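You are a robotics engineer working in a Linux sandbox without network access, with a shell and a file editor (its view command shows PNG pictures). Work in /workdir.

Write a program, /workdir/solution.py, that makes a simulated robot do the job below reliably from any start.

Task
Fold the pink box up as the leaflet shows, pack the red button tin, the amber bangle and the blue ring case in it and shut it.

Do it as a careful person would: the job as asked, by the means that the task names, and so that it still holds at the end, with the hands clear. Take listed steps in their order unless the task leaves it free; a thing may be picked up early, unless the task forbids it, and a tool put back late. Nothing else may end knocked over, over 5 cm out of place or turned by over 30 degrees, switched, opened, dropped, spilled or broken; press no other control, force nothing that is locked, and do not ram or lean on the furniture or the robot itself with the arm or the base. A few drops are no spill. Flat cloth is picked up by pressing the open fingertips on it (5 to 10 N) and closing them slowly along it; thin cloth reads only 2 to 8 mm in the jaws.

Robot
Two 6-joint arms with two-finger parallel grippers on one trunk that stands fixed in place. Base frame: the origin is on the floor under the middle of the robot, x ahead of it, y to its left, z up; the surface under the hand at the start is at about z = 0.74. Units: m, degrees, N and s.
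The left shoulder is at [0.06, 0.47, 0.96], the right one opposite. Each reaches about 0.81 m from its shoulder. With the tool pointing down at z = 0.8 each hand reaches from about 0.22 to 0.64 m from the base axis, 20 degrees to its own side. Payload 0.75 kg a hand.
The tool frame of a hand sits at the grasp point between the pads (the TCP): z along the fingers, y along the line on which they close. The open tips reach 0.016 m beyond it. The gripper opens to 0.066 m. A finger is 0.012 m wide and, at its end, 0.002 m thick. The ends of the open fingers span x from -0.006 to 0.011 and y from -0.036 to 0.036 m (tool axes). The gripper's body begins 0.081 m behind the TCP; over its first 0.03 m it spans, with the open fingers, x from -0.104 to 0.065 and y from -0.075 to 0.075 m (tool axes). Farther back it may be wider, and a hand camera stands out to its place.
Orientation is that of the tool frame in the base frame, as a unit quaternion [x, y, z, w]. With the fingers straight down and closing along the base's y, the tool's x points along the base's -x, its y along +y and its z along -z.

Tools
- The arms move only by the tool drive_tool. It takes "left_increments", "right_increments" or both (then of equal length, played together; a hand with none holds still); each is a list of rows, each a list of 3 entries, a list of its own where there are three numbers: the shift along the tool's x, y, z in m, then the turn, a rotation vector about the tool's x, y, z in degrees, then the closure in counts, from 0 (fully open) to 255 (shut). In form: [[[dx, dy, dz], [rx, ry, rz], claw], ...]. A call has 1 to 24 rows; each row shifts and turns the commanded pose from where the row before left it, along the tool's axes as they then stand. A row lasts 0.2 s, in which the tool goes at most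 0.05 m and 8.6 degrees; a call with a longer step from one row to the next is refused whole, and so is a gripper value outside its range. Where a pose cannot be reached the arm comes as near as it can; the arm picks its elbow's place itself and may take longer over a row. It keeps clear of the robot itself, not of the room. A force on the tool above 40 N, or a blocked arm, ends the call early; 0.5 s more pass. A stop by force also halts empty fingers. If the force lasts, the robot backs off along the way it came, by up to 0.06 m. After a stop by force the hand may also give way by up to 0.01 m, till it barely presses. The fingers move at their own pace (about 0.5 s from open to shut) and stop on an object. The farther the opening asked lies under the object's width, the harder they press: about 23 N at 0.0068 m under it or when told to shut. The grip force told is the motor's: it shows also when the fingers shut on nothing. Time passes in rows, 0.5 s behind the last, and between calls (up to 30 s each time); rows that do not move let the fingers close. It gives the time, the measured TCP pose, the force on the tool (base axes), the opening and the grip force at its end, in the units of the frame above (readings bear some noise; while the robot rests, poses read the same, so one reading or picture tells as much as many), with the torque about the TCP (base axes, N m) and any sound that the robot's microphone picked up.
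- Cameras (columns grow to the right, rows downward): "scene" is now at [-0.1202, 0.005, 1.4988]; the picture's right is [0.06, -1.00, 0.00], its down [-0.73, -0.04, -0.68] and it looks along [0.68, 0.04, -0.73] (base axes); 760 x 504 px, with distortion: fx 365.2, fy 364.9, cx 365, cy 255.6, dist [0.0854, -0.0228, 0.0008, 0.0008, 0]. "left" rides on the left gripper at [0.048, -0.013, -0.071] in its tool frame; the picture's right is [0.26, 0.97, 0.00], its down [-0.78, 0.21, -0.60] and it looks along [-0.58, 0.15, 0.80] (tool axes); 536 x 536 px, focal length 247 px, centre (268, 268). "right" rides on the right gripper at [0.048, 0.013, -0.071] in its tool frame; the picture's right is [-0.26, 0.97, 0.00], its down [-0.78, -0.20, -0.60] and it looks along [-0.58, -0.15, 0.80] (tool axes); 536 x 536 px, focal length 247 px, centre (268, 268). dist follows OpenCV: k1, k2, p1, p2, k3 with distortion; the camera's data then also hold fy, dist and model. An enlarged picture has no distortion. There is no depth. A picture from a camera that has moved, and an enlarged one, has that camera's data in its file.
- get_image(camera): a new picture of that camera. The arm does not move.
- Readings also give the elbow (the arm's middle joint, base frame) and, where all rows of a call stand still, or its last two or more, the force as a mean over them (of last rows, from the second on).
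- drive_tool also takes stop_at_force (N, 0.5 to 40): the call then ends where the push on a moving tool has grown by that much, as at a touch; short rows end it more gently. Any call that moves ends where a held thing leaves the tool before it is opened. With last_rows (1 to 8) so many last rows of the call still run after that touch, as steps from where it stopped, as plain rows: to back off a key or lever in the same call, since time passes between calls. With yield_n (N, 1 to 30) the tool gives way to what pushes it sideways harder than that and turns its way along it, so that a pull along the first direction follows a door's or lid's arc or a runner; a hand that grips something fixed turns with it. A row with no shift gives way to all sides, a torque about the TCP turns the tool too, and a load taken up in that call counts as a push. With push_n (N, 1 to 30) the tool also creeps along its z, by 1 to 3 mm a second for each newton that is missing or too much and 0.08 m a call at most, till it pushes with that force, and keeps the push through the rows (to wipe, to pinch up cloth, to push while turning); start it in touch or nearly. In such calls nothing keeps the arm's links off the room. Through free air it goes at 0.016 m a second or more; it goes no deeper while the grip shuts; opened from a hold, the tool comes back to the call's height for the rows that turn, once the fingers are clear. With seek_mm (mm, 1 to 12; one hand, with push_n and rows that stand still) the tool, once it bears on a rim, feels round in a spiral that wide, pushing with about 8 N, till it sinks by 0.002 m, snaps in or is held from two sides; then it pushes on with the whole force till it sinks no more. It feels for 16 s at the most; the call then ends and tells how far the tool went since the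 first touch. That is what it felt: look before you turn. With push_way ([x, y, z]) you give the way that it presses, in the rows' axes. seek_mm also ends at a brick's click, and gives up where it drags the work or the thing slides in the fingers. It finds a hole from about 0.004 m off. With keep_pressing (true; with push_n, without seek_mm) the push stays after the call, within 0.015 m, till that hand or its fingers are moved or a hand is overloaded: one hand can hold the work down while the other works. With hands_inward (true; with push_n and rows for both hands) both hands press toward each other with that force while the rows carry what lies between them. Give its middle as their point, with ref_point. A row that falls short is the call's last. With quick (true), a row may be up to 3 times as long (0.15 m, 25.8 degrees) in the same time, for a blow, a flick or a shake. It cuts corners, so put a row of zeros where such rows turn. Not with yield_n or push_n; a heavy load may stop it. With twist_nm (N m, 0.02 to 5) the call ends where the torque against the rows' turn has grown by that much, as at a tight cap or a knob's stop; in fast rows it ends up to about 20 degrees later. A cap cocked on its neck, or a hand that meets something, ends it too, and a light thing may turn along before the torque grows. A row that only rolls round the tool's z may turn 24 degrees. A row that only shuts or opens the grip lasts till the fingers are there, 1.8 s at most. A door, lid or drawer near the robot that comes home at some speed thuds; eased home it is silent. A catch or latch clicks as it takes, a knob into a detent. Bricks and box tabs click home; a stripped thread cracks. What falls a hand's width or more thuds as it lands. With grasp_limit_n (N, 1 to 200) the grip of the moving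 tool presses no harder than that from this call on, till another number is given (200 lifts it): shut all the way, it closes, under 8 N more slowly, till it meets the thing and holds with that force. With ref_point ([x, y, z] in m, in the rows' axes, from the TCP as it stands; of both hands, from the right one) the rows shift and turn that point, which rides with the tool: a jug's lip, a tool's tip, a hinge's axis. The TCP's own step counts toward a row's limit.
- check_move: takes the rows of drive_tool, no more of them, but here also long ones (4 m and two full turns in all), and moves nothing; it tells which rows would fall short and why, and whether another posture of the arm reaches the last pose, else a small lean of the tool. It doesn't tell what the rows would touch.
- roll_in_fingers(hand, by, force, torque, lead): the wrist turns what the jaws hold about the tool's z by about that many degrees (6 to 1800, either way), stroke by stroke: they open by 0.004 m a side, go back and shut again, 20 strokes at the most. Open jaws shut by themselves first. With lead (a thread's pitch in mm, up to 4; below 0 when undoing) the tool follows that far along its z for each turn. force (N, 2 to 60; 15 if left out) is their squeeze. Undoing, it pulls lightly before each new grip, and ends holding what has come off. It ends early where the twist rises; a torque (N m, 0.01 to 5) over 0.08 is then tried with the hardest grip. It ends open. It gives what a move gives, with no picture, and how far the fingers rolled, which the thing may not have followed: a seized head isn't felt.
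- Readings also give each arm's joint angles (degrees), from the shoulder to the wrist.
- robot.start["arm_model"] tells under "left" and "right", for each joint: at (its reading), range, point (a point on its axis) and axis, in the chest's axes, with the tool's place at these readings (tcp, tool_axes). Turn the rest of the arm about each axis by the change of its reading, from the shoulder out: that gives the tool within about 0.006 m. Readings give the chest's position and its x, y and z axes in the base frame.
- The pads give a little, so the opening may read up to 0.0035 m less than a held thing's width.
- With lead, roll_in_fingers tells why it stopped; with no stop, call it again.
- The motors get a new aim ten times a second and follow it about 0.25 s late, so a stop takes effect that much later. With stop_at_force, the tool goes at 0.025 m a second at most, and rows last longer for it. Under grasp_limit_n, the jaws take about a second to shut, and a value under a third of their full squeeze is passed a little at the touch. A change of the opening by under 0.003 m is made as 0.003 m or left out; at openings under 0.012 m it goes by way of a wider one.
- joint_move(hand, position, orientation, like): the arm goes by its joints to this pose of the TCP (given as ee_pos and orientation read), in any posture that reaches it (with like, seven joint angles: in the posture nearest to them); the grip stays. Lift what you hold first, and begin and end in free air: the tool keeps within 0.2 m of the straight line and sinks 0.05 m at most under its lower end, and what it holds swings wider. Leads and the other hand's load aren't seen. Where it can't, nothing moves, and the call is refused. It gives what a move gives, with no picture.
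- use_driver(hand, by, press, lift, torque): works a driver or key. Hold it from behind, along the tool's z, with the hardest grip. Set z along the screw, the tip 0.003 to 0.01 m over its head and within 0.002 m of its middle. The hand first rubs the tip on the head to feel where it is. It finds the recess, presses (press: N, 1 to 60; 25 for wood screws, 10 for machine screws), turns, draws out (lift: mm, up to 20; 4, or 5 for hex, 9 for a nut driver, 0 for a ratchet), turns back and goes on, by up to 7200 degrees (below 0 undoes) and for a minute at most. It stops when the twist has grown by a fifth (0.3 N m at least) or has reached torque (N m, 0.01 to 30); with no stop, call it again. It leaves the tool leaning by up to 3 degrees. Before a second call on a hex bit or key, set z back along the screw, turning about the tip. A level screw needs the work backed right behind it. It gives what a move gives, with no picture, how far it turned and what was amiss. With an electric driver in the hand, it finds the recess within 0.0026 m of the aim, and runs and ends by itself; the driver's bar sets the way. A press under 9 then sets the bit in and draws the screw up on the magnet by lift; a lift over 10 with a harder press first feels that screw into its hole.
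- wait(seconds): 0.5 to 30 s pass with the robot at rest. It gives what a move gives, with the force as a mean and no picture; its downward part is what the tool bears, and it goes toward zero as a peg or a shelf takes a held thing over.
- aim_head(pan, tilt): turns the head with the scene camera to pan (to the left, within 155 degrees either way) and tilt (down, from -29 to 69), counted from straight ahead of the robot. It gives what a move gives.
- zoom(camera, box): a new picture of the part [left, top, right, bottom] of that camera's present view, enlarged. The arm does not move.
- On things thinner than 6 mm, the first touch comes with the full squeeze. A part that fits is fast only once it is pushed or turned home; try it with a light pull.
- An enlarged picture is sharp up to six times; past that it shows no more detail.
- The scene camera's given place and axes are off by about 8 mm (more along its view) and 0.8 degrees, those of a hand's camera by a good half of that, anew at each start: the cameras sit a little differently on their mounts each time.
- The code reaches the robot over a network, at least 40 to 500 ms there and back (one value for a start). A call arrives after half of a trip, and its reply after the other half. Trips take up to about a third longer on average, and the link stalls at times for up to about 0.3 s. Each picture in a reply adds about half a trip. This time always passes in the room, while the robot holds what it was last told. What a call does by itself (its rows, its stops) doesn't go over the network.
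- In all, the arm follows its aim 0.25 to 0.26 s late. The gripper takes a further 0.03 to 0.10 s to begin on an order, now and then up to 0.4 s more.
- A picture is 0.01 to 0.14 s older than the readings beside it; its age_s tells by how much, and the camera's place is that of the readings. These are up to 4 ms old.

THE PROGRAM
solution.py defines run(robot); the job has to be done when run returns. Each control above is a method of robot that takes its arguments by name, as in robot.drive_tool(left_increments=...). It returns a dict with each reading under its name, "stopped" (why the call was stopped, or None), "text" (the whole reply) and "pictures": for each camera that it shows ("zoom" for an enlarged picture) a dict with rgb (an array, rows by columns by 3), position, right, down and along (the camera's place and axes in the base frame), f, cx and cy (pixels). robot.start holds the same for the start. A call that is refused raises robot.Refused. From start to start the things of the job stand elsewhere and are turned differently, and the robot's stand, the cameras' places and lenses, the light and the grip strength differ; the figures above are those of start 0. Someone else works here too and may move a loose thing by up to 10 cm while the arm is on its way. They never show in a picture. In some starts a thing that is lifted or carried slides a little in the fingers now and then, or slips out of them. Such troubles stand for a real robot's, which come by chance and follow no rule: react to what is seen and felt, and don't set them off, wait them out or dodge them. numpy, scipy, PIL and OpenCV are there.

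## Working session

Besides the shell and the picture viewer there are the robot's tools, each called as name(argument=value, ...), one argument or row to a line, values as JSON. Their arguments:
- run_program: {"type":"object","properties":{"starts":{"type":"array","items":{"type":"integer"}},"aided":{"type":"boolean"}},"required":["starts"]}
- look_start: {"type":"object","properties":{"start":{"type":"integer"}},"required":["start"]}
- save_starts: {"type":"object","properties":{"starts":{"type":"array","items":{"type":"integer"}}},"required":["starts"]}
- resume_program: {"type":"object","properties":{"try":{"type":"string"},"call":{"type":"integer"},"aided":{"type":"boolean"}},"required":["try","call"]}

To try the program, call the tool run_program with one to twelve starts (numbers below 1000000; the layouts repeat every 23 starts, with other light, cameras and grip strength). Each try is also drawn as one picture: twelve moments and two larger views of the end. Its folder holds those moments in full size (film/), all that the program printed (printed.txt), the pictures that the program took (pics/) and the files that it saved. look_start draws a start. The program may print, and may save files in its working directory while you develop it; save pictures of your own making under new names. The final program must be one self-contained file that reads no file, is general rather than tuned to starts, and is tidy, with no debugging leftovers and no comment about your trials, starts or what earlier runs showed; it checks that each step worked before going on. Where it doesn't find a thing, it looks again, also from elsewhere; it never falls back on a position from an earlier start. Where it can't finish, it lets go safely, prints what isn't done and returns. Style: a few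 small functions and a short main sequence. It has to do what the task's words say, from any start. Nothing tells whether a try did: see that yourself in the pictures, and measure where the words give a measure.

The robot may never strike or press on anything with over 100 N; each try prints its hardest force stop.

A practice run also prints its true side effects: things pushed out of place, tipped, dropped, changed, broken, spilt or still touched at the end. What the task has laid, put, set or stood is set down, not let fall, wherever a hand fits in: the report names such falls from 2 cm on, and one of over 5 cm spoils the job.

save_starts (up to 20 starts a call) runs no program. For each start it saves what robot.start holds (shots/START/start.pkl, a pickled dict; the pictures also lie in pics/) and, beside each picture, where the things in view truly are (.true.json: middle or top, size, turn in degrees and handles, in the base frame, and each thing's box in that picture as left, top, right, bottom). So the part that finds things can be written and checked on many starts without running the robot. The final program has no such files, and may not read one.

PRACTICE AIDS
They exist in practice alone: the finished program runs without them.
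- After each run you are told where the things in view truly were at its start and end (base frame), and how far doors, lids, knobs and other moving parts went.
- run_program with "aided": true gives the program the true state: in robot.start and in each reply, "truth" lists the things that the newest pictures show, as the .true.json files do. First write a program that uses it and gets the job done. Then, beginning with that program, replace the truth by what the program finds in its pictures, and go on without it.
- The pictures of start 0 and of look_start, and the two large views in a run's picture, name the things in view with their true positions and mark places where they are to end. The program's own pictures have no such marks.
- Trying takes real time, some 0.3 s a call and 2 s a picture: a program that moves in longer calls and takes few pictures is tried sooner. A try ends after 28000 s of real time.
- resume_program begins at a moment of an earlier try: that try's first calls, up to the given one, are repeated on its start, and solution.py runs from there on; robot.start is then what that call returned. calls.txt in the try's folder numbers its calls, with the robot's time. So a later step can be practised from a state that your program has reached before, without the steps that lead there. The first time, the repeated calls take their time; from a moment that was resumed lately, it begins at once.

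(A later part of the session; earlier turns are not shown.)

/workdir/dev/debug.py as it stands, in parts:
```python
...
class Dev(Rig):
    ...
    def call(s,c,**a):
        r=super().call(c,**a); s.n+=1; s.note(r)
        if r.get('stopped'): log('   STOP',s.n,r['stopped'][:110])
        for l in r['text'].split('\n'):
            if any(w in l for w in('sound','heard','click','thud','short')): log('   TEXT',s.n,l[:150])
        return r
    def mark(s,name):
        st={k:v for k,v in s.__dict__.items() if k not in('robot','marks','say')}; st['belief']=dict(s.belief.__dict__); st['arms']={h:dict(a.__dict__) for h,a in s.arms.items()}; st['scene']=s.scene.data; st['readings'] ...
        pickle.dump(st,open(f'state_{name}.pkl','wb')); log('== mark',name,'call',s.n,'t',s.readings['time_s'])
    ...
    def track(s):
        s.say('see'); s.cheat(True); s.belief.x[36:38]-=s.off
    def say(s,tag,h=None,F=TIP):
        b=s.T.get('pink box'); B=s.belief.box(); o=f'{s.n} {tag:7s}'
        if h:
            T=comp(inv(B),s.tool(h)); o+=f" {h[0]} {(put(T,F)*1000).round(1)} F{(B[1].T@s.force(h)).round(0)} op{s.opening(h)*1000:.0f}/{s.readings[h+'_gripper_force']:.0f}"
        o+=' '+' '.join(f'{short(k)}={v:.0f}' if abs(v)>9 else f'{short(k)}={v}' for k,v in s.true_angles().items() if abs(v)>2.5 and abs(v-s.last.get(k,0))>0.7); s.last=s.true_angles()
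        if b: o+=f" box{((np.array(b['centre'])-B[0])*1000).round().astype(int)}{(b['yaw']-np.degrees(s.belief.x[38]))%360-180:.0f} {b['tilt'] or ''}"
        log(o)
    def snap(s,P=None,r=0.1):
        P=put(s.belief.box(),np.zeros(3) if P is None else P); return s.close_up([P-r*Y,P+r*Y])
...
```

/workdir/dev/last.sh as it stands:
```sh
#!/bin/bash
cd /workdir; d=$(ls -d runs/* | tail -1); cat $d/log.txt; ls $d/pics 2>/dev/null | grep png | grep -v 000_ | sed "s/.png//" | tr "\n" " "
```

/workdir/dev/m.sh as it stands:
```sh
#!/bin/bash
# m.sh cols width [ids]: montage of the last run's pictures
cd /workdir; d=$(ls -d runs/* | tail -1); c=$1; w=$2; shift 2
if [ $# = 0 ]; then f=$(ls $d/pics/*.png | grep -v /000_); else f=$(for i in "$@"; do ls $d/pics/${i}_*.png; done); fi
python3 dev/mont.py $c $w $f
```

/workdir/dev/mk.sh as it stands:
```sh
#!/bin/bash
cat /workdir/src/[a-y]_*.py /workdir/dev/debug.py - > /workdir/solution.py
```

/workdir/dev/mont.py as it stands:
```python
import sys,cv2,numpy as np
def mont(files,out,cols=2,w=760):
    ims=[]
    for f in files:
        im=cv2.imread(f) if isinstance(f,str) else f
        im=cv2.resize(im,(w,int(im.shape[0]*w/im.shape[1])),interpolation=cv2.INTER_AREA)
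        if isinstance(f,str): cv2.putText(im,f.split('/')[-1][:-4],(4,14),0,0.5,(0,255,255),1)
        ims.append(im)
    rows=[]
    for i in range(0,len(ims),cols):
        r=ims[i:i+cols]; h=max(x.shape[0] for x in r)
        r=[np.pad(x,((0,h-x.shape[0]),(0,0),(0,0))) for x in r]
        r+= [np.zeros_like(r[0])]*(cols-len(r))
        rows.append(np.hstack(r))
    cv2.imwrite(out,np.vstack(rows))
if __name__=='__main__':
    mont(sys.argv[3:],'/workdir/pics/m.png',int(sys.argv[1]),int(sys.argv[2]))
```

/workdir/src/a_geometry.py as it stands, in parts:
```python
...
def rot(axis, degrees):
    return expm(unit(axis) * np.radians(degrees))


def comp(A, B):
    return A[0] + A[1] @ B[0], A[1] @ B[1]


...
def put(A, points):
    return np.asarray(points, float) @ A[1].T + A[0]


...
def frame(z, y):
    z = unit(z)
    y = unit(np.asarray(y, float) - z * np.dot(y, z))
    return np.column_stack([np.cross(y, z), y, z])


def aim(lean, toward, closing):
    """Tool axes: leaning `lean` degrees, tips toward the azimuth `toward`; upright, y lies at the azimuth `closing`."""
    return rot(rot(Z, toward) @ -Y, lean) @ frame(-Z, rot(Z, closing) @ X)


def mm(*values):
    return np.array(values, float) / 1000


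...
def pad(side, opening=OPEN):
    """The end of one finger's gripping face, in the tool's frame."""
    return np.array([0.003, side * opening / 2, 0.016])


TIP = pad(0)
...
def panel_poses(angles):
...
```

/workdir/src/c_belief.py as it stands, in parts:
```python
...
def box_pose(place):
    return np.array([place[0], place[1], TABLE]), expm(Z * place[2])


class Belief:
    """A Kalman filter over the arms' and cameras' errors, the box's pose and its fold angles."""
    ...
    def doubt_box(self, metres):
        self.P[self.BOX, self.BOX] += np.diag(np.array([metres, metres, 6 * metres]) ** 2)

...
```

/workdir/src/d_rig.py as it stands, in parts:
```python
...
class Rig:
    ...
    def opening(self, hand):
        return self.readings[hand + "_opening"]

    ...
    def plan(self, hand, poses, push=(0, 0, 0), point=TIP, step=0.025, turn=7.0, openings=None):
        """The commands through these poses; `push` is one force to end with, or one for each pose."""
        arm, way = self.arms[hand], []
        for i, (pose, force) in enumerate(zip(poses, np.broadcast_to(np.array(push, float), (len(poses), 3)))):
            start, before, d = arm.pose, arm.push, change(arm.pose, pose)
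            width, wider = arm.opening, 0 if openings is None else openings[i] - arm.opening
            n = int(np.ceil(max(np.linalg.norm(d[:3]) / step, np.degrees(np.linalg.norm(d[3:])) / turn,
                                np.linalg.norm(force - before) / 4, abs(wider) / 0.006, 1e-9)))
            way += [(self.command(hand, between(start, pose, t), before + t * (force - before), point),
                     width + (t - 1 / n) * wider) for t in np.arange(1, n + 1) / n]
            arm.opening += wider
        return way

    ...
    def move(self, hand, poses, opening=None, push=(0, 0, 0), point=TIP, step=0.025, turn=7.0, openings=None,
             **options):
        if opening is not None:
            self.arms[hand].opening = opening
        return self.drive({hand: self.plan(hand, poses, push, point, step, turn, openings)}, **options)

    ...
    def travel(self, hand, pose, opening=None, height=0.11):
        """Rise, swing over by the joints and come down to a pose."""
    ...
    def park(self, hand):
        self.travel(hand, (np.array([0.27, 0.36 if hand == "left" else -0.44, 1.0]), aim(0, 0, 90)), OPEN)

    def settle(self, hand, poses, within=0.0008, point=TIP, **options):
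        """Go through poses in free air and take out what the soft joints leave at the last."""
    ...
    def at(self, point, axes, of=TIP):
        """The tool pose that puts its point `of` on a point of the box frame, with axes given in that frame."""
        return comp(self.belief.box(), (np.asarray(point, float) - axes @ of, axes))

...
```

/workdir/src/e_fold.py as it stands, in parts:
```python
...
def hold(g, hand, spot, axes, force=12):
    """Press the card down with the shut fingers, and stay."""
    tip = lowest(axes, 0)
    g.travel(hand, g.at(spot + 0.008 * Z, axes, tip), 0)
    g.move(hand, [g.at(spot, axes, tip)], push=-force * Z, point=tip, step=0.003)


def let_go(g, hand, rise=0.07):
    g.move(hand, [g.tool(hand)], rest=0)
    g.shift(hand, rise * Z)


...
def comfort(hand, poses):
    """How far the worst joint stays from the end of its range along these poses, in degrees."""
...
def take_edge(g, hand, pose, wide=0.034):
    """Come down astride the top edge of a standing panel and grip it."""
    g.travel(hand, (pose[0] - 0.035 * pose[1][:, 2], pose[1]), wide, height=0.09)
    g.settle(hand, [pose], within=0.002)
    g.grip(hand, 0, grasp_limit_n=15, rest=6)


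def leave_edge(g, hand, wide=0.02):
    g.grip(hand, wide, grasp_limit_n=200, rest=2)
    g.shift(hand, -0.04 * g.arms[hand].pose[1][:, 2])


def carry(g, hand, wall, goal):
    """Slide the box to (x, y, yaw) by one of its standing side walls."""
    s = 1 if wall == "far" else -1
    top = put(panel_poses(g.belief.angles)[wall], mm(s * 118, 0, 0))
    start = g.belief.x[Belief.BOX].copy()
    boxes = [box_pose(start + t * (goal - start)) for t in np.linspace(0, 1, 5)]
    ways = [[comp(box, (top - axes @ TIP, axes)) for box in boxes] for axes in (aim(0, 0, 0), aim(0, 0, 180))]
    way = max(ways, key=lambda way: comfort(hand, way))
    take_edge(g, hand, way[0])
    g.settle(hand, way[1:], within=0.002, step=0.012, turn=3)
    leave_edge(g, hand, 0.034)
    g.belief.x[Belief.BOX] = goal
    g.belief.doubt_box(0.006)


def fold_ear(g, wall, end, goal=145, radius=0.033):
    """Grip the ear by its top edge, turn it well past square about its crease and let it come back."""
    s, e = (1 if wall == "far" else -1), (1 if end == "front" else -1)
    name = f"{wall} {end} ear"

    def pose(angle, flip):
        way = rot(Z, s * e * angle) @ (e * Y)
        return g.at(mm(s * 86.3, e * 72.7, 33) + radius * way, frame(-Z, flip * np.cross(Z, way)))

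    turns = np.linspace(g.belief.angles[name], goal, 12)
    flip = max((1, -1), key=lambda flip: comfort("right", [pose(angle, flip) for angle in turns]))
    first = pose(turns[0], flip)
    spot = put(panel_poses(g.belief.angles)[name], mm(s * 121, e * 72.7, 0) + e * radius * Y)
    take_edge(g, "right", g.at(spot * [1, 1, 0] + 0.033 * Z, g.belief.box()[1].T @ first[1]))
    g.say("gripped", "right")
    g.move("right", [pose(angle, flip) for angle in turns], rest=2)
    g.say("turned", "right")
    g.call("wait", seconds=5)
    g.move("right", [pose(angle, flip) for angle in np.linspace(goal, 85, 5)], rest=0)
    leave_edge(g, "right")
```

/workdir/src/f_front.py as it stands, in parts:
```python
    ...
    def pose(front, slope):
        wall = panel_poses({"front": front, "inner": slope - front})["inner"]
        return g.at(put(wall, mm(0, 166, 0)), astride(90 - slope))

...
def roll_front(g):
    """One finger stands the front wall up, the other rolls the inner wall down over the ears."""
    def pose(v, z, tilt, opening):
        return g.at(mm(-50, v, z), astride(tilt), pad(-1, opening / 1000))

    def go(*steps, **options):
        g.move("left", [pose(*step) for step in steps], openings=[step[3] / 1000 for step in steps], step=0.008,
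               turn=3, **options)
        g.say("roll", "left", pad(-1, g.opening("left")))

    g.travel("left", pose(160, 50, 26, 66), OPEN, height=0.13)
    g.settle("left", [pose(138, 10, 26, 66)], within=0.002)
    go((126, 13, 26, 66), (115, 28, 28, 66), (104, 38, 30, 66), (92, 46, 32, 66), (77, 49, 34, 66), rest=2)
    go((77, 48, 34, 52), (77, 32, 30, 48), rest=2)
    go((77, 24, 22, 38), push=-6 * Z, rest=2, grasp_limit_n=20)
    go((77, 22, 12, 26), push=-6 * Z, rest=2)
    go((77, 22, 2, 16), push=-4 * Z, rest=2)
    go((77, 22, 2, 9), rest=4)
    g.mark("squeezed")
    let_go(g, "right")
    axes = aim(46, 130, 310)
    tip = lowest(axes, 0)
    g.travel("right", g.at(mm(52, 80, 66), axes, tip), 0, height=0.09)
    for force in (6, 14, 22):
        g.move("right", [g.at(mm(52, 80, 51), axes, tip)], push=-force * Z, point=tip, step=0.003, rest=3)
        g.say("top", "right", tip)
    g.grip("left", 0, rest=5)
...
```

View /workdir/pics/m.png

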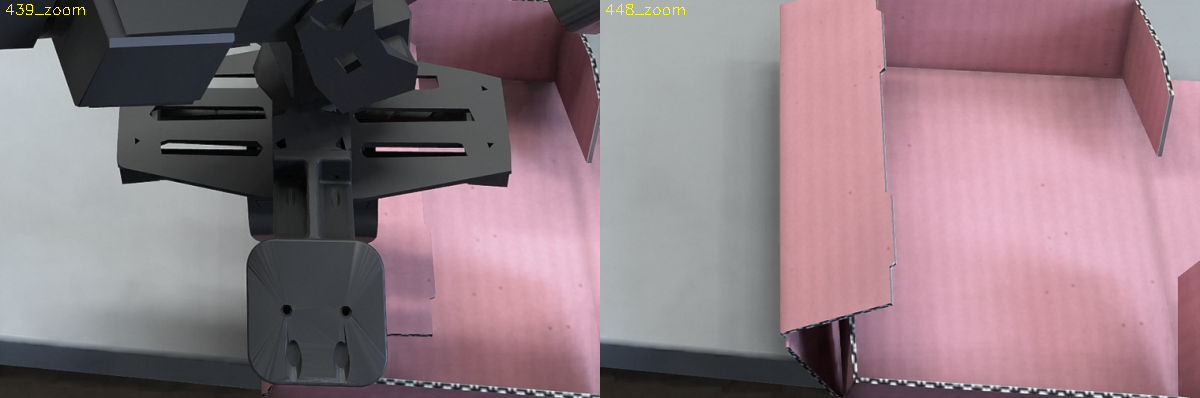

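```bash
cd /workdir; python3 - <<'E'
s=open('/workdir/src/f_front.py').read()
s=s.replace("def pose(v, z, tilt, opening):\n        return g.at(mm(-50, v, z)","def pose(v, z, tilt, opening, u=0):\n        return g.at(mm(u, v, z)")
a=s.index("    go((126, 13"); b=s.index('    g.mark("squeezed")')
s=s[:a]+'''    go((126, 13, 26, 66), (115, 28, 28, 66), (104, 38, 30, 66), (92, 46, 33, 66), (87, 48, 35, 54), rest=2)
    go((79, 48, 35, 54), rest=2)
    go((79, 34, 32, 47), rest=2)
    go((79, 26, 24, 37), push=-4 * Z, rest=2, grasp_limit_n=20)
    go((78, 22, 12, 26), push=-4 * Z, rest=2)
    go((77, 22, 2, 16), push=-4 * Z, rest=2)
    go((77, 22, 2, 9), rest=4)
    go((77, 22, 2, 17), (77, 22, 2, 17, -50), rest=2)
    go((77, 22, 2, 9, -50), rest=4)
'''+s[b:]
open('/workdir/src/f_front.py','w').write(s)
s=open('/workdir/src/d_rig.py').read()
s=s.replace("abs(wider) / 0.006","abs(wider) / 0.0036")
open('/workdir/src/d_rig.py','w').write(s)
E
dev/mk.sh <<'E'
def main(g):
    roll_front(g); g.track(); g.park('right'); g.park('left'); g.snap(mm(0,40,20),0.1); g.track()
E
```

```text
(no output)
```

resume_program(
  try="040_start5",
  call=356,
  aided=true,
)

```text
start 5: the program ran to its end; ended at 993 s after 32 calls; force stops 0; side effects: none; picture: runs/045_start5/film.png
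truly, at the start (base frame, m): pink box middle [0.416, -0.016, 0.741], turned 178.0 degrees; red button tin middle [0.443, 0.259, 0.749], turned -97.0 degrees; pink box inside top [0.416, -0.017, 0.742], turned 178.0 degrees; amber bangle middle [0.56, 0.279, 0.749], turned -93.0 degrees; blue ring case middle [0.59, 0.191, 0.752], turned 130.0 degrees; pink box right side middle [0.303, -0.012, 0.741], turned to -0.0 degrees (shut 90.0, open 0.0); pink box right back ear middle [0.3, -0.114, 0.741], turned to 0.0 degrees (shut 90.0, open 0.0); pink box inner wall middle [0.421, 0.144, 0.741], turned to -0.0 degrees (shut 90.0, open 0.0); small folded orange t-shirt middle [0.44, 0.485, 0.771], turned -89.0 degrees; pink box wall top middle [0.42, 0.115, 0.741], turned to -0.0 degrees (shut 90.0, open 0.0); pink box right front ear middle [0.307, 0.09, 0.741], turned to -0.0 degrees (shut 90.0, open 0.0); pink box back wall middle [0.412, -0.118, 0.741], turned to -0.0 degrees (shut 90.0, open 0.0); pink box right lid wing middle [0.307, -0.215, 0.741], turned to 0.0 degrees (shut 90.0, open 0.0); small folded blue t-shirt middle [0.443, 0.489, 0.75], turned -91.0 degrees; pink box front wall middle [0.419, 0.086, 0.741], turned to -0.0 degrees (shut 90.0, open 0.0); pink box lid middle [0.409, -0.215, 0.741], turned to 0.0 degrees (shut 90.0, open 0.0)
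truly, at the end (base frame, m): pink box middle [0.303, -0.127, 0.741], turned -177.0 degrees; red button tin middle [0.443, 0.259, 0.749], turned -97.0 degrees; pink box inside top [0.303, -0.128, 0.742], turned -177.0 degrees; amber bangle middle [0.56, 0.279, 0.749], turned -93.0 degrees; blue ring case middle [0.59, 0.191, 0.752], turned 130.0 degrees; pink box lid flap middle [0.319, -0.419, 0.742], turned to 1.0 degrees (shut 90.0, open 0.0); pink box right lid wing middle [0.212, -0.335, 0.742], turned to 1.2 degrees (shut 90.0, open 0.0); pink box lid middle [0.314, -0.326, 0.741], turned to 0.0 degrees (shut 90.0, open 0.0); small folded orange t-shirt middle [0.44, 0.485, 0.771], turned -89.0 degrees; pink box left lid wing middle [0.416, -0.324, 0.741], turned to 0.2 degrees (shut 90.0, open 0.0); pink box right back ear middle [0.244, -0.206, 0.772], turned to 84.4 degrees (shut 90.0, open 0.0); small folded blue t-shirt middle [0.443, 0.489, 0.75], turned -91.0 degrees; pink box back wall middle [0.308, -0.229, 0.741], turned to -0.0 degrees (shut 90.0, open 0.0); pink box left back ear middle [0.369, -0.199, 0.771], turned to 83.8 degrees (shut 90.0, open 0.0); pink box right side middle [0.212, -0.132, 0.767], turned to 80.1 degrees (shut 90.0, open 0.0); pink box left side middle [0.393, -0.122, 0.767], turned to 81.8 degrees (shut 90.0, open 0.0)
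truly, parts that move: pink box right side turns from 90 (shut) to 0 (open) degrees: -0 at the start, -0 to 85.4 on the way, 80.1 at the end; pink box right back ear turns from 90 (shut) to 0 (open) degrees: 0 at the start, 0 to 84.4 on the way, 84.4 at the end; pink box inner wall turns from 90 (shut) to 0 (open) degrees: -0 at the start, -0 to 97.7 on the way, 93.2 at the end; pink box wall top turns from 90 (shut) to 0 (open) degrees: -0 at the start, -2.3 to 2.9 on the way, 1.5 at the end; pink box right front ear turns from 90 (shut) to 0 (open) degrees: -0 at the start, -0 to 120.5 on the way, 85.4 at the end; pink box back wall turns from 90 (shut) to 0 (open) degrees: -0 at the start, -0 to -0 on the way, -0 at the end; pink box right lid wing turns from 90 (shut) to 0 (open) degrees: 0 at the start, 0 to 1.2 on the way, 1.2 at the end; pink box front wall turns from 90 (shut) to 0 (open) degrees: -0 at the start, -0 to 96.4 on the way, 53.3 at the end
```

```bash
cd /workdir; dev/last.sh; dev/m.sh 2 500
```

```text
362 roll    l [ 2.5 88.3 49.2] F[ 1.  0. -4.] op55/1 near=79 inner=76 nFE=86 front=77 fFE=87 far=81 box[-4  1  1]0 
363 roll    l [ 5.  78.1 52.7] F[-2.  5.  1.] op55/0 nFE=89 front=88 fFE=89 box[-4  1  1]0 
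364 roll    l [ 5.1 70.7 52.1] F[-3.  5. 12.] op47/0 nFE=120 front=96 fFE=122 far=78 box[-4  1  1]0 
365 roll    l [ 4.8 72.6 42.8] F[-3.  7. 17.] op40/8 inner=80 top=2.9 nFE=114 front=95 fFE=114 box[-4  1  1]0 
366 roll    l [ 4.9 71.5 50. ] F[-6. 12. 23.] op35/17 near=79 inner=88 nFE=116 fFE=116 far=79 box[-4  1  1]0 
367 roll    l [ 5.  71.2 54.1] F[-4.  6. 25.] op32/18 near=81 nFE=117 fFE=117 far=81 box[-4  1  1]0 
368 roll    l [ 5.2 71.4 55.3] F[-1.  4. 15.] op22/18 inner=90 box[-4  1  1]0 
369 roll    l [-15.7  73.7  55.1] F[ 8. -3. 11.] op19/4 near=83 inner=91 front=93 far=83 box[-4  1  1]0 
370 roll    l [-16.9  73.7  56. ] F[ 6. -2. 13.] op13/14 inner=94 far=83 box[-4  1  1]0 
== mark squeezed call 370 t 943.2
375 top     r [54.  78.  55.3] F[-2. -2. 12.] op0/26 near=84 inner=96 nFE=116 fFE=116 box[-5  1  1]0 
376 top     r [54.2 78.4 55. ] F[-2. -2. 25.] op0/26  box[-5  1  1]0 
377 top     r [54.2 78.4 55. ] F[-2. -1. 37.] op0/25  box[-5  1  1]0 
378 shut    l [-17.3  74.1  55.9] F[ 4.  2. 12.] op12/18 inner=97 box[-5  1  1]0 
383 see     near=80 nFE=86 front=58 fFE=85 far=82 box[-22  -7   1]2 
388 see     inner=93 front=53 box[-4  0  1]0 
== mark end call 388 t 992.0
441_zoom 451_zoom 
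```

```bash
cd /workdir; python3 - <<'E'
s=open('/workdir/src/f_front.py').read()
a=s.index("    go((126, 13"); b=s.index('    go((78, 22, 12, 26)')
s=s[:a]+'''    go((126, 13, 26, 66), (115, 27, 28, 66), (103, 35, 31, 66), (92, 40, 36, 66), (81, 41, 40, 66), rest=2)
    go((81, 41, 40, 48), rest=2)
    go((80, 34, 36, 45), rest=2)
    go((80, 28, 32, 42), push=-3 * Z, rest=2)
    go((79, 24, 24, 36), push=-5 * Z, rest=2, grasp_limit_n=20)
'''+s[b:]
open('/workdir/src/f_front.py','w').write(s)
E
dev/mk.sh <<'E'
def main(g):
    roll_front(g); g.track(); g.park('right'); g.park('left'); g.snap(mm(0,40,20),0.1); g.track()
E
```

```text
(no output)
```

resume_program(
  try="040_start5",
  call=356,
  aided=true,
)

```text
start 5: the program ran to its end; ended at 972 s after 33 calls; force stops 0; side effects: none; picture: runs/046_start5/film.png
truly, at the start (base frame, m): pink box middle [0.416, -0.016, 0.741], turned 178.0 degrees; red button tin middle [0.443, 0.259, 0.749], turned -97.0 degrees; pink box inside top [0.416, -0.017, 0.742], turned 178.0 degrees; amber bangle middle [0.56, 0.279, 0.749], turned -93.0 degrees; blue ring case middle [0.59, 0.191, 0.752], turned 130.0 degrees; pink box right side middle [0.303, -0.012, 0.741], turned to -0.0 degrees (shut 90.0, open 0.0); pink box right back ear middle [0.3, -0.114, 0.741], turned to 0.0 degrees (shut 90.0, open 0.0); pink box inner wall middle [0.421, 0.144, 0.741], turned to -0.0 degrees (shut 90.0, open 0.0); small folded orange t-shirt middle [0.44, 0.485, 0.771], turned -89.0 degrees; pink box wall top middle [0.42, 0.115, 0.741], turned to -0.0 degrees (shut 90.0, open 0.0); pink box right front ear middle [0.307, 0.09, 0.741], turned to -0.0 degrees (shut 90.0, open 0.0); pink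 box back wall middle [0.412, -0.118, 0.741], turned to -0.0 degrees (shut 90.0, open 0.0); pink box right lid wing middle [0.307, -0.215, 0.741], turned to 0.0 degrees (shut 90.0, open 0.0); small folded blue t-shirt middle [0.443, 0.489, 0.75], turned -91.0 degrees; pink box front wall middle [0.419, 0.086, 0.741], turned to -0.0 degrees (shut 90.0, open 0.0); pink box lid middle [0.409, -0.215, 0.741], turned to 0.0 degrees (shut 90.0, open 0.0)
truly, at the end (base frame, m): pink box middle [0.305, -0.116, 0.741], turned -179.0 degrees; red button tin middle [0.443, 0.259, 0.749], turned -97.0 degrees; pink box inside top [0.305, -0.118, 0.743], turned -179.0 degrees; amber bangle middle [0.56, 0.279, 0.749], turned -93.0 degrees; blue ring case middle [0.59, 0.191, 0.752], turned 130.0 degrees; pink box lid flap middle [0.311, -0.409, 0.742], turned to 1.1 degrees (shut 90.0, open 0.0); pink box right lid wing middle [0.207, -0.321, 0.742], turned to 1.2 degrees (shut 90.0, open 0.0); pink box lid middle [0.309, -0.316, 0.741], turned to 0.0 degrees (shut 90.0, open 0.0); small folded orange t-shirt middle [0.44, 0.485, 0.771], turned -89.0 degrees; pink box left lid wing middle [0.412, -0.317, 0.741], turned to 0.2 degrees (shut 90.0, open 0.0); small folded blue t-shirt middle [0.443, 0.489, 0.75], turned -91.0 degrees; pink box right back ear middle [0.247, -0.193, 0.769], turned to 84.4 degrees (shut 90.0, open 0.0); pink box back wall middle [0.307, -0.218, 0.741], turned to -0.1 degrees (shut 90.0, open 0.0); pink box left back ear middle [0.366, -0.191, 0.769], turned to 84.1 degrees (shut 90.0, open 0.0); pink box right side middle [0.217, -0.118, 0.768], turned to 85.8 degrees (shut 90.0, open 0.0); pink box left side middle [0.393, -0.115, 0.768], turned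 to 86.0 degrees (shut 90.0, open 0.0)
truly, parts that move: pink box right side turns from 90 (shut) to 0 (open) degrees: -0 at the start, -0 to 88.5 on the way, 85.8 at the end; pink box right back ear turns from 90 (shut) to 0 (open) degrees: 0 at the start, 0 to 84.4 on the way, 84.4 at the end; pink box inner wall turns from 90 (shut) to 0 (open) degrees: -0 at the start, -0 to 127.4 on the way, 81.6 at the end; pink box wall top turns from 90 (shut) to 0 (open) degrees: -0 at the start, -0.9 to 70.1 on the way, 32.5 at the end; pink box right front ear turns from 90 (shut) to 0 (open) degrees: -0 at the start, -0 to 94.7 on the way, 85.6 at the end; pink box back wall turns from 90 (shut) to 0 (open) degrees: -0 at the start, -0.5 to 0.1 on the way, -0.1 at the end; pink box right lid wing turns from 90 (shut) to 0 (open) degrees: 0 at the start, 0 to 1.2 on the way, 1.2 at the end; pink box front wall turns from 90 (shut) to 0 (open) degrees: -0 at the start, -0 to 90.9 on the way, 52.6 at the end
```

```bash
cd /workdir; dev/last.sh; dev/m.sh 2 500
```

```text
362 roll    l [ 4.5 83.1 42.2] F[-0.  2.  2.] op66/0 near=79 inner=76 nFE=88 front=82 fFE=88 far=81 box[-4  1  1]0 
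363 roll    l [ 4.4 82.2 43.1] F[ 2. -1. -3.] op48/0 front=83 box[-4  1  1]0 
364 roll    l [ 6.1 79.9 38.7] F[-2.  4.  2.] op45/1 inner=85 nFE=89 front=86 box[-4  1  1]0 
365 roll    l [ 6.3 77.3 36.4] F[-1.  3.  7.] op43/3 near=79 inner=90 nFE=93 front=89 fFE=90 box[-4  1  1]0 
366 roll    l [ 6.4 75.8 37. ] F[-2.  7. 15.] op38/9 near=82 inner=99 nFE=95 front=91 fFE=93 box[-4  1  1]0 
367 roll    l [ 6.7 76.3 32.9] F[-3.  7. 10.] op28/13 near=84 inner=116 top=13 nFE=90 front=90 fFE=90 far=84 box[-4  1  1]0 
368 roll    l [ 6.6 76.5 32.8] F[ 0.  3. 15.] op22/17 near=86 inner=119 top=25 far=86 box[-4  1  1]0 
369 roll    l [ 6.3 75.7 32.3] F[ 3. -3.  4.] op12/16 near=87 inner=126 top=36 front=90 far=87 box[-4  1  1]0 
370 roll    l [-30.9  77.9  31. ] F[ 3. -3. -0.] op17/3 inner=127 top=28 box[-7  3  1]2 
371 roll    l [-32.5  77.5  30.8] F[ 4. -4.  0.] op10/9 inner=126 top=44 box[-7  3  1]2 
== mark squeezed call 371 t 926.8
376 top     r [54.1 78.1 53.8] F[-4. -3. 11.] op0/26 inner=124 top=48 box[-18   0   2]2 
   STOP 377 stopped in row 4 (left hand): the held thing left the tool; the commanded pose is now the measured one
377 top     r [53.5 79.4 53.2] F[ 1. -0.  3.] op0/26 inner=122 top=50 box[-19   1   1]1 
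378 top     r [54.3 78.3 50.7] F[-1.  2. 29.] op0/26 inner=114 top=64 box[-20   0   1]0 
379 shut    l [-42.9  75.8  31.7] F[ 1. -3.  2.] op7/20 inner=110 top=70 box[-20   0   1]0 
384 see     near=86 inner=82 top=32 nFE=86 front=53 fFE=85 far=86 box[-20   3   1]0 
389 see      box[-4  1  1]0 
== mark end call 389 t 971.0
442_zoom 451_zoom 
```

```bash
cd /workdir; cp runs/036_start5/state_end.pkl dev/state.pkl; cp src/f_front.py dev/old/f_front_v1.py; python3 - <<'E'
s=open('/workdir/src/e_fold.py').read()
a=s.index('def carry'); b=s.index('def fold_ear')
s=s[:a]+'''def carry(g, hand, wall, goal, keep=False):
    """Slide the box to (x, y, yaw) by one of its standing side walls; `keep` keeps hold of it."""
    s = 1 if wall == "far" else -1
    top = put(panel_poses(g.belief.angles)[wall], mm(s * 118, 0, 0))
    start = g.belief.x[Belief.BOX].copy()
    boxes = [box_pose(start + t * (goal - start)) for t in np.linspace(0, 1, 5)]
    ways = [[comp(box, (top - axes @ TIP, axes)) for box in boxes] for axes in (aim(0, 0, 180), aim(0, 0, 0))]
    way = max(ways, key=lambda way: min(comfort(hand, way), 10))
    take_edge(g, hand, way[0])
    g.settle(hand, way[1:], within=0.002, step=0.012, turn=3)
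    g.belief.x[Belief.BOX] = goal
    g.belief.doubt_box(0.006)
    if not keep:
        leave_edge(g, hand, 0.034)


'''+s[b:]
open('/workdir/src/e_fold.py','w').write(s)
E
cat > src/f_front.py <<'E'


# ---------------------------------------------------------------- the front wall


class Fork:
    """The left hand astride the front wall, closing along the box's length.

    A step is the place of one fingertip (y, z), the hand's lean out over the front and its opening, in mm and degrees.
    """

    def __init__(self, g, across=0):
        self.g, self.across = g, across

    def pose(self, side, y, z, lean, opening):
        return self.g.at(mm(self.across, y, z), rot(X, -lean) @ frame(-Z, Y), pad(side, opening / 1000))

    def come(self, side, *steps):
        self.g.travel("left", self.pose(side, *steps[0]), steps[0][3] / 1000, height=0.13)
        self.g.settle("left", [self.pose(side, *step) for step in steps[1:]], within=0.0015)

    def go(self, side, *steps, press=0, rest=2, **options):
        self.g.move("left", [self.pose(side, *step) for step in steps], openings=[step[3] / 1000 for step in steps],
                    push=-press * Z, point=pad(side, steps[-1][3] / 1000), step=0.008, turn=3, rest=rest, **options)
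        self.g.say("fork", "left", pad(side, self.g.opening("left")))

    def lift(self, *angles):
        """Carry the front's free edge on the outer finger, from one angle of the wall to another."""
        steps = []
        for angle in np.linspace(*angles, 9):
            lean = np.clip(88 - angle, 4, 40)
            a, b = np.radians([angle, lean + 5])
            steps.append((76 + 108 * np.cos(a) - 18 * np.sin(b), max(108 * np.sin(a) - 18 * np.cos(b), 2), lean, 40))
        self.go(1, *steps)


def start_front(g, station):
    """Tip the box by its far wall to get a finger under the front, and bend that up far enough to stay off the table."""
    carry(g, "right", "far", station, keep=True)
    held, fork = g.arms["right"].pose, Fork(g, 55)
    g.move("right", [(held[0] + 0.024 * Z, held[1])], step=0.006, rest=2)
    g.say("tipped", "right")
    fork.come(1, (215, 25, 40, 40), (200, 4, 40, 40))
    fork.go(1, (174, 3, 40, 40))
    g.move("right", [held], push=-7 * Z, step=0.006)
    fork.lift(6, 42)
    g.call("wait", seconds=5)
    fork.lift(42, 14)
    fork.go(1, (205, 14, 40, 40), (215, 60, 40, 40))
    g.move("right", [held], rest=0)
    leave_edge(g, "right", 0.034)


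def crease_top(g):
    """Stand the front up, then press it flat with the inner finger while the outer one folds its top up."""
    fork = Fork(g)
    fork.come(1, (215, 40, 40, 40), (200, 6, 40, 40))
    fork.lift(10, 86)
    g.call("wait", seconds=5)
    fork.go(-1, (68, 80, 2, 44), (96, 55, 0, 44))
    fork.go(-1, (101, 32, 0, 42), (110, 20, 0, 40))
    fork.go(-1, (115, 10, 0, 36), (116, 2, 0, 34), press=8)
    fork.go(-1, (116, 2, 0, 20), press=12)
    fork.go(-1, (116, 2, -16, 13), press=12, grasp_limit_n=14)
    g.call("wait", seconds=8)
    fork.go(-1, (116, 2, -4, 50), press=6, grasp_limit_n=200)
    fork.go(-1, (108, 25, 0, 56), (100, 60, 0, 66), (100, 100, 0, 66))


def roll_front(g):
    """The outer finger stands the front wall up, the inner one rolls the inner wall down over the ears."""
    fork = Fork(g)
    fork.come(1, (160, 50, 26, 66), (138, 8, 26, 66))
    fork.go(1, (126, 11, 26, 66), (115, 27, 28, 66), (103, 35, 33, 66), (92, 41, 40, 66), (81, 43, 46, 66))
    fork.go(1, (81, 43, 46, 56))
    fork.go(1, (81, 41, 40, 48))
    fork.go(1, (80, 34, 36, 45))
    fork.go(1, (80, 28, 32, 42), press=3)
    fork.go(1, (79, 24, 24, 36), press=5, grasp_limit_n=20)
    fork.go(1, (78, 22, 12, 26), press=4)
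    fork.go(1, (77, 22, 2, 16), press=4)
    fork.go(1, (77, 22, 2, 9), rest=4)
    fork.go(1, (77, 22, 2, 0), rest=4)
    g.snap(mm(0, 60, 20), 0.1)
    leave_edge(g, "left", 0.03)
E
dev/mk.sh <<'E'
def main(g):
    g.track(); start_front(g,np.array([0.32,-0.115,0.0])); g.track()
    hold(g,'right',mm(0,-46,2),aim(35,90,90),15); g.say('hold','right'); g.mark('started')
    crease_top(g); g.snap(mm(0,70,20),0.1); g.track(); g.mark('creased')
    roll_front(g); g.track(); let_go(g,'right'); g.park('left'); g.snap(mm(0,40,20),0.1); g.track()
E
```

```text
(no output)
```

resume_program(
  try="036_start5",
  call=256,
  aided=true,
)

```text
start 5: the program ran to its end; ended at 798 s after 62 calls; force stops 0; side effects: none; picture: runs/047_start5/film.png
truly, at the start (base frame, m): pink box middle [0.416, -0.016, 0.741], turned 178.0 degrees; red button tin middle [0.443, 0.259, 0.749], turned -97.0 degrees; pink box inside top [0.416, -0.017, 0.742], turned 178.0 degrees; amber bangle middle [0.56, 0.279, 0.749], turned -93.0 degrees; blue ring case middle [0.59, 0.191, 0.752], turned 130.0 degrees; pink box right side middle [0.303, -0.012, 0.741], turned to -0.0 degrees (shut 90.0, open 0.0); pink box right back ear middle [0.3, -0.114, 0.741], turned to 0.0 degrees (shut 90.0, open 0.0); pink box inner wall middle [0.421, 0.144, 0.741], turned to -0.0 degrees (shut 90.0, open 0.0); small folded orange t-shirt middle [0.44, 0.485, 0.771], turned -89.0 degrees; pink box wall top middle [0.42, 0.115, 0.741], turned to -0.0 degrees (shut 90.0, open 0.0); pink box right front ear middle [0.307, 0.09, 0.741], turned to -0.0 degrees (shut 90.0, open 0.0); pink box back wall middle [0.412, -0.118, 0.741], turned to -0.0 degrees (shut 90.0, open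 0.0); pink box right lid wing middle [0.307, -0.215, 0.741], turned to 0.0 degrees (shut 90.0, open 0.0); small folded blue t-shirt middle [0.443, 0.489, 0.75], turned -91.0 degrees; pink box front wall middle [0.419, 0.086, 0.741], turned to -0.0 degrees (shut 90.0, open 0.0); pink box lid middle [0.409, -0.215, 0.741], turned to 0.0 degrees (shut 90.0, open 0.0)
truly, at the end (base frame, m): pink box middle [0.323, -0.113, 0.741], turned 180.0 degrees; red button tin middle [0.443, 0.259, 0.749], turned -97.0 degrees; pink box inside top [0.323, -0.114, 0.743], turned 180.0 degrees; amber bangle middle [0.56, 0.279, 0.749], turned -93.0 degrees; blue ring case middle [0.59, 0.191, 0.752], turned 130.0 degrees; pink box left back ear middle [0.384, -0.188, 0.771], turned to 84.2 degrees (shut 90.0, open 0.0); pink box right back ear middle [0.26, -0.188, 0.772], turned to 85.1 degrees (shut 90.0, open 0.0); pink box back wall middle [0.323, -0.215, 0.741], turned to 0.1 degrees (shut 90.0, open 0.0); pink box left side middle [0.413, -0.113, 0.767], turned to 81.9 degrees (shut 90.0, open 0.0); pink box right side middle [0.232, -0.112, 0.767], turned to 80.2 degrees (shut 90.0, open 0.0); pink box inner wall middle [0.323, -0.016, 0.803], turned to 65.8 degrees (shut 90.0, open 0.0); pink box right front ear middle [0.261, -0.037, 0.772], turned to 85.4 degrees (shut 90.0, open 0.0); pink box left front ear middle [0.384, -0.037, 0.771], turned to 84.7 degrees (shut 90.0, open 0.0); pink box front wall middle [0.323, -0.019, 0.76], turned to 45.6 degrees (shut 90.0, open 0.0); pink box wall top middle [0.323, 0.001, 0.782], turned to 21.2 degrees (shut 90.0, open 0.0); pink box lid middle [0.322, -0.312, 0.741], turned to -0.2 degrees (shut 90.0, open 0.0)
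truly, parts that move: pink box right side turns from 90 (shut) to 0 (open) degrees: -0 at the start, -0 to 91.4 on the way, 80.2 at the end; pink box right back ear turns from 90 (shut) to 0 (open) degrees: 0 at the start, 0 to 85.3 on the way, 85.1 at the end; pink box inner wall turns from 90 (shut) to 0 (open) degrees: -0 at the start, -0 to 112.4 on the way, 65.8 at the end; pink box wall top turns from 90 (shut) to 0 (open) degrees: -0 at the start, -0 to 88.1 on the way, 21.2 at the end; pink box right front ear turns from 90 (shut) to 0 (open) degrees: -0 at the start, -0 to 95.9 on the way, 85.4 at the end; pink box back wall turns from 90 (shut) to 0 (open) degrees: -0 at the start, -0 to 11.2 on the way, 0.1 at the end; pink box right lid wing turns from 90 (shut) to 0 (open) degrees: 0 at the start, 0 to 0 on the way, 0 at the end; pink box front wall turns from 90 (shut) to 0 (open) degrees: -0 at the start, -1 to 83.3 on the way, 45.6 at the end
```

```bash
cd /workdir; dev/last.sh; dev/m.sh 3 500
```

```text
256 see      box[-4  1  2]0 
264 tipped  r [91.3 -0.3 56.7] F[ 0.  0. -3.] op1/17  box[ 2  0 12]0 8
270 fork    l [ 57.8 172.1   5.8] F[-2.  2.  0.] op40/0 far=81 box[ 4  2 15]0 9
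272 fork    l [ 58.8 144.9  60.4] F[-0.  0. -3.] op40/0 inner=7.7 top=8.6 front=34 fFE=85 far=90 box[ 0 -1  1]0 
274 fork    l [ 58.1 166.1  17. ] F[ 0. -1.  1.] op40/0 front=17 fFE=85 box[ 0 -1  1]0 
275 fork    l [ 58.  212.8  64.1] F[ 2. -3. -2.] op40/0  box[ 0 -1  1]0 
278 see     far=82 box[2 2 1]0 
280 hold    r [  0.1 -47.1   1.4] F[-2. -3. 16.] op0/26  box[-4  1  1]0 
== mark started call 280 t 699.5
286 fork    l [ 5.3 81.1 94.7] F[-4.  7. -1.] op40/0 inner=4.6 top=5.4 nFE=88 front=83 fFE=88 far=81 box[-4  1  1]0 
288 fork    l [ 4.  95.2 59.3] F[ 2. -2. -2.] op43/0 nFE=85 front=51 fFE=85 box[-4  1  1]0 
289 fork    l [  5.1 106.8  28.3] F[ 2. -3.  0.] op40/0 inner=4.7 top=5.1 front=41 box[-4  1  1]0 
290 fork    l [  5.6 119.2   1.4] F[ 1.  1. 11.] op35/2 inner=14 top=46 box[-4  1  1]0 
291 fork    l [  5.9 120.8   1.3] F[-4.  9. 15.] op20/0 inner=14 top=62 box[-4  1  1]0 
292 fork    l [  5.8 120.6   1.3] F[-6. 12. 16.] op12/0 inner=10 top=88 box[-4  1  1]0 
294 fork    l [  5.3 118.2   1.4] F[ 3. -4. -0.] op50/0 top=50 box[-4  1  1]0 
295 fork    l [  3.9  99.4 104.2] F[ 2. -1. -2.] op63/0 front=11 box[-4  1  1]0 
296 see      box[-4  1  1]0 
== mark creased call 296 t 755.4
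302 fork    l [ 4.4 81.7 43.2] F[0. 3. 1.] op64/1 nFE=88 front=83 fFE=88 box[-3  1  1]0 
303 fork    l [ 4.6 81.8 43.2] F[-3.  6. 10.] op62/32 top=52 nFE=88 front=82 box[-3  1  1]0 
304 fork    l [ 4.7 85.8 42.3] F[-5. 10.  8.] op60/27 inner=3.5 top=62 nFE=86 front=77 fFE=87 box[-3  1  1]0 
305 fork    l [ 4.8 81.6 43.2] F[-6. 11. 13.] op61/28 top=60 nFE=91 front=82 fFE=89 box[-3  1  1]0 
306 fork    l [ 4.8 80.8 43. ] F[-7. 12. 21.] op60/27 inner=5.4 nFE=94 front=83 fFE=92 box[-3  1  1]0 
307 fork    l [ 4.6 86.7 25.4] F[-4.  6. 10.] op54/20 near=90 inner=30 top=81 nFE=95 front=66 fFE=91 far=90 box[-3  1  1]0 
308 fork    l [ 4.2 84.4 26.2] F[-1.  2.  5.] op48/18 near=91 inner=92 top=27 front=73 box[-3  1  1]0 
309 fork    l [ 4.3 86.1 26. ] F[-1.  1.  5.] op46/18 inner=103 top=16 nFE=93 front=75 fFE=89 box[-3  1  1]0 
310 fork    l [ 1.2 88.2 25.8] F[  4. -12.   0.] op46/17 nFE=90 box[-5  3  1]1 
311 fork    l [-1.1 90.4 25.7] F[  5. -12.   0.] op46/18  box[-7  5  1]1 
314 see     near=90 inner=112 top=5.6 nFE=88 back=11 front=66 box[-9 11 16]2 11
318 see     near=80 inner=66 top=21 nFE=85 front=46 fFE=85 far=82 box[ 2 -9  1]-2 
== mark end call 318 t 797.2
349_zoom 365_zoom 372_zoom 
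```

```bash
cd /workdir; cp runs/047_start5/state_creased.pkl dev/state.pkl; python3 - <<'E'
s=open('/workdir/src/f_front.py').read()
a=s.index("    fork.come(1, (160, 50, 26, 66)"); b=s.index('    fork.go(1, (79, 24, 24, 36)')
s=s[:a]+'''    fork.come(-1, (190, 80, 30, 48), (168, 44, 30, 48))
    fork.go(-1, (146, 50, 30, 48), (131, 66, 30, 48), (114, 77, 30, 48), (86, 85, 30, 48), (66, 84, 30, 48))
    fork.go(-1, (55, 79, 30, 48))
    fork.go(-1, (46, 68, 30, 48))
    fork.go(-1, (42, 56, 30, 48), press=2)
    fork.go(1, (81, 27, 30, 43), press=4)
'''+s[b:]
open('/workdir/src/f_front.py','w').write(s)
E
dev/mk.sh <<'E'
def main(g):
    roll_front(g); g.track(); let_go(g,'right'); g.park('left'); g.snap(mm(0,40,20),0.1); g.track()
E
```

```text
(no output)
```

resume_program(
  try="047_start5",
  call=296,
  aided=true,
)

```text
start 5: the program ran to its end; ended at 797 s after 21 calls; force stops 0; side effects: none; picture: runs/048_start5/film.png
truly, at the start (base frame, m): pink box middle [0.416, -0.016, 0.741], turned 178.0 degrees; red button tin middle [0.443, 0.259, 0.749], turned -97.0 degrees; pink box inside top [0.416, -0.017, 0.742], turned 178.0 degrees; amber bangle middle [0.56, 0.279, 0.749], turned -93.0 degrees; blue ring case middle [0.59, 0.191, 0.752], turned 130.0 degrees; pink box right side middle [0.303, -0.012, 0.741], turned to -0.0 degrees (shut 90.0, open 0.0); pink box right back ear middle [0.3, -0.114, 0.741], turned to 0.0 degrees (shut 90.0, open 0.0); pink box inner wall middle [0.421, 0.144, 0.741], turned to -0.0 degrees (shut 90.0, open 0.0); small folded orange t-shirt middle [0.44, 0.485, 0.771], turned -89.0 degrees; pink box wall top middle [0.42, 0.115, 0.741], turned to -0.0 degrees (shut 90.0, open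 0.0); pink box right front ear middle [0.307, 0.09, 0.741], turned to -0.0 degrees (shut 90.0, open 0.0); pink box back wall middle [0.412, -0.118, 0.741], turned to -0.0 degrees (shut 90.0, open 0.0); pink box right lid wing middle [0.307, -0.215, 0.741], turned to 0.0 degrees (shut 90.0, open 0.0); small folded blue t-shirt middle [0.443, 0.489, 0.75], turned -91.0 degrees; pink box front wall middle [0.419, 0.086, 0.741], turned to -0.0 degrees (shut 90.0, open 0.0); pink box lid middle [0.409, -0.215, 0.741], turned to 0.0 degrees (shut 90.0, open 0.0)
truly, at the end (base frame, m): pink box middle [0.323, -0.13, 0.741], turned -179.0 degrees; red button tin middle [0.443, 0.259, 0.749], turned -97.0 degrees; pink box inside top [0.323, -0.132, 0.743], turned -179.0 degrees; amber bangle middle [0.56, 0.279, 0.749], turned -93.0 degrees; blue ring case middle [0.59, 0.191, 0.752], turned 130.0 degrees; pink box left back ear middle [0.386, -0.205, 0.771], turned to 84.2 degrees (shut 90.0, open 0.0); pink box right back ear middle [0.261, -0.206, 0.772], turned to 85.2 degrees (shut 90.0, open 0.0); pink box back wall middle [0.324, -0.232, 0.741], turned to -0.0 degrees (shut 90.0, open 0.0); pink box left side middle [0.413, -0.129, 0.767], turned to 81.5 degrees (shut 90.0, open 0.0); pink box right side middle [0.232, -0.132, 0.767], turned to 79.9 degrees (shut 90.0, open 0.0); pink box left front ear middle [0.383, -0.061, 0.771], turned to 97.8 degrees (shut 90.0, open 0.0); pink box right front ear middle [0.259, -0.062, 0.772], turned to 97.4 degrees (shut 90.0, open 0.0); pink box front wall middle [0.321, -0.032, 0.754], turned to 29.4 degrees (shut 90.0, open 0.0); pink box inner wall middle [0.321, -0.009, 0.799], turned to 0.8 degrees (shut 90.0, open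 0.0); pink box wall top middle [0.321, -0.009, 0.77], turned to 60.9 degrees (shut 90.0, open 0.0); pink box lid middle [0.326, -0.33, 0.741], turned to 0.0 degrees (shut 90.0, open 0.0)
truly, parts that move: pink box right side turns from 90 (shut) to 0 (open) degrees: -0 at the start, -0 to 89.9 on the way, 79.9 at the end; pink box right back ear turns from 90 (shut) to 0 (open) degrees: 0 at the start, 0 to 85.3 on the way, 85.2 at the end; pink box inner wall turns from 90 (shut) to 0 (open) degrees: -0 at the start, -0 to 14.5 on the way, 0.8 at the end; pink box wall top turns from 90 (shut) to 0 (open) degrees: -0 at the start, -0 to 104.2 on the way, 60.9 at the end; pink box right front ear turns from 90 (shut) to 0 (open) degrees: -0 at the start, -0 to 166.9 on the way, 97.4 at the end; pink box back wall turns from 90 (shut) to 0 (open) degrees: -0 at the start, -0 to 0.5 on the way, -0 at the end; pink box right lid wing turns from 90 (shut) to 0 (open) degrees: 0 at the start, 0 to 0 on the way, 0 at the end; pink box front wall turns from 90 (shut) to 0 (open) degrees: -0 at the start, -1 to 83 on the way, 29.4 at the end
```

```bash
cd /workdir; dev/last.sh; dev/m.sh 2 500
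```

```text
301 fork    l [ 4.6 64.5 88.8] F[-2.  3.  0.] op48/1 inner=3.2 top=68 front=40 box[-3  1  1]0 
302 fork    l [ 5.7 54.  85.8] F[-4.  3.  2.] op48/0 inner=4.7 top=78 front=46 box[-3  1  1]0 
303 fork    l [ 5.8 42.5 79.5] F[-3.  4.  6.] op48/0 inner=7.1 top=97 nFE=93 front=51 fFE=89 box[-3  1  1]0 
304 fork    l [ 6.  36.2 77.7] F[-4. 10. 18.] op47/0 near=86 inner=6.1 top=104 nFE=115 front=56 fFE=113 far=87 box[-3  1  1]0 
305 fork    l [ 6.4 73.3 53.2] F[-6. 12. 25.] op42/0 near=87 nFE=133 front=60 fFE=134 far=88 box[-3  1  1]0 
306 fork    l [ 6.5 70.1 53. ] F[-8. 15. 26.] op36/0 near=89 nFE=151 front=63 fFE=154 far=90 box[-3  1  1]0 
307 fork    l [ 6.4 67.4 52.7] F[-6.  9. 27.] op26/1 near=90 inner=4.1 nFE=165 front=66 fFE=166 box[-3  1  1]0 
308 fork    l [ 6.5 66.3 52.5] F[-5.  8. 23.] op17/4 inner=4.8 top=103 nFE=167 front=67 fFE=167 box[-3  1  1]0 
309 fork    l [ 6.1 63.5 53.4] F[ 2. -5. 12.] op9/2 near=87 inner=6.3 top=102 nFE=155 front=65 fFE=155 far=87 box[-3  1  1]0 
310 fork    l [ 5.9 61.9 54.9] F[ 2. -4. 13.] op0/1 near=81 inner=7.6 top=104 nFE=130 front=57 fFE=130 far=82 box[-3  1  1]0 
313 see     near=80 inner=6.0 top=93 nFE=98 front=55 fFE=98 box[-3  1  1]0 
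317 see     top=61 nFE=97 front=29 box[ -4 -16   1]1 
== mark end call 317 t 796.6
350_zoom 365_zoom 372_zoom 
```

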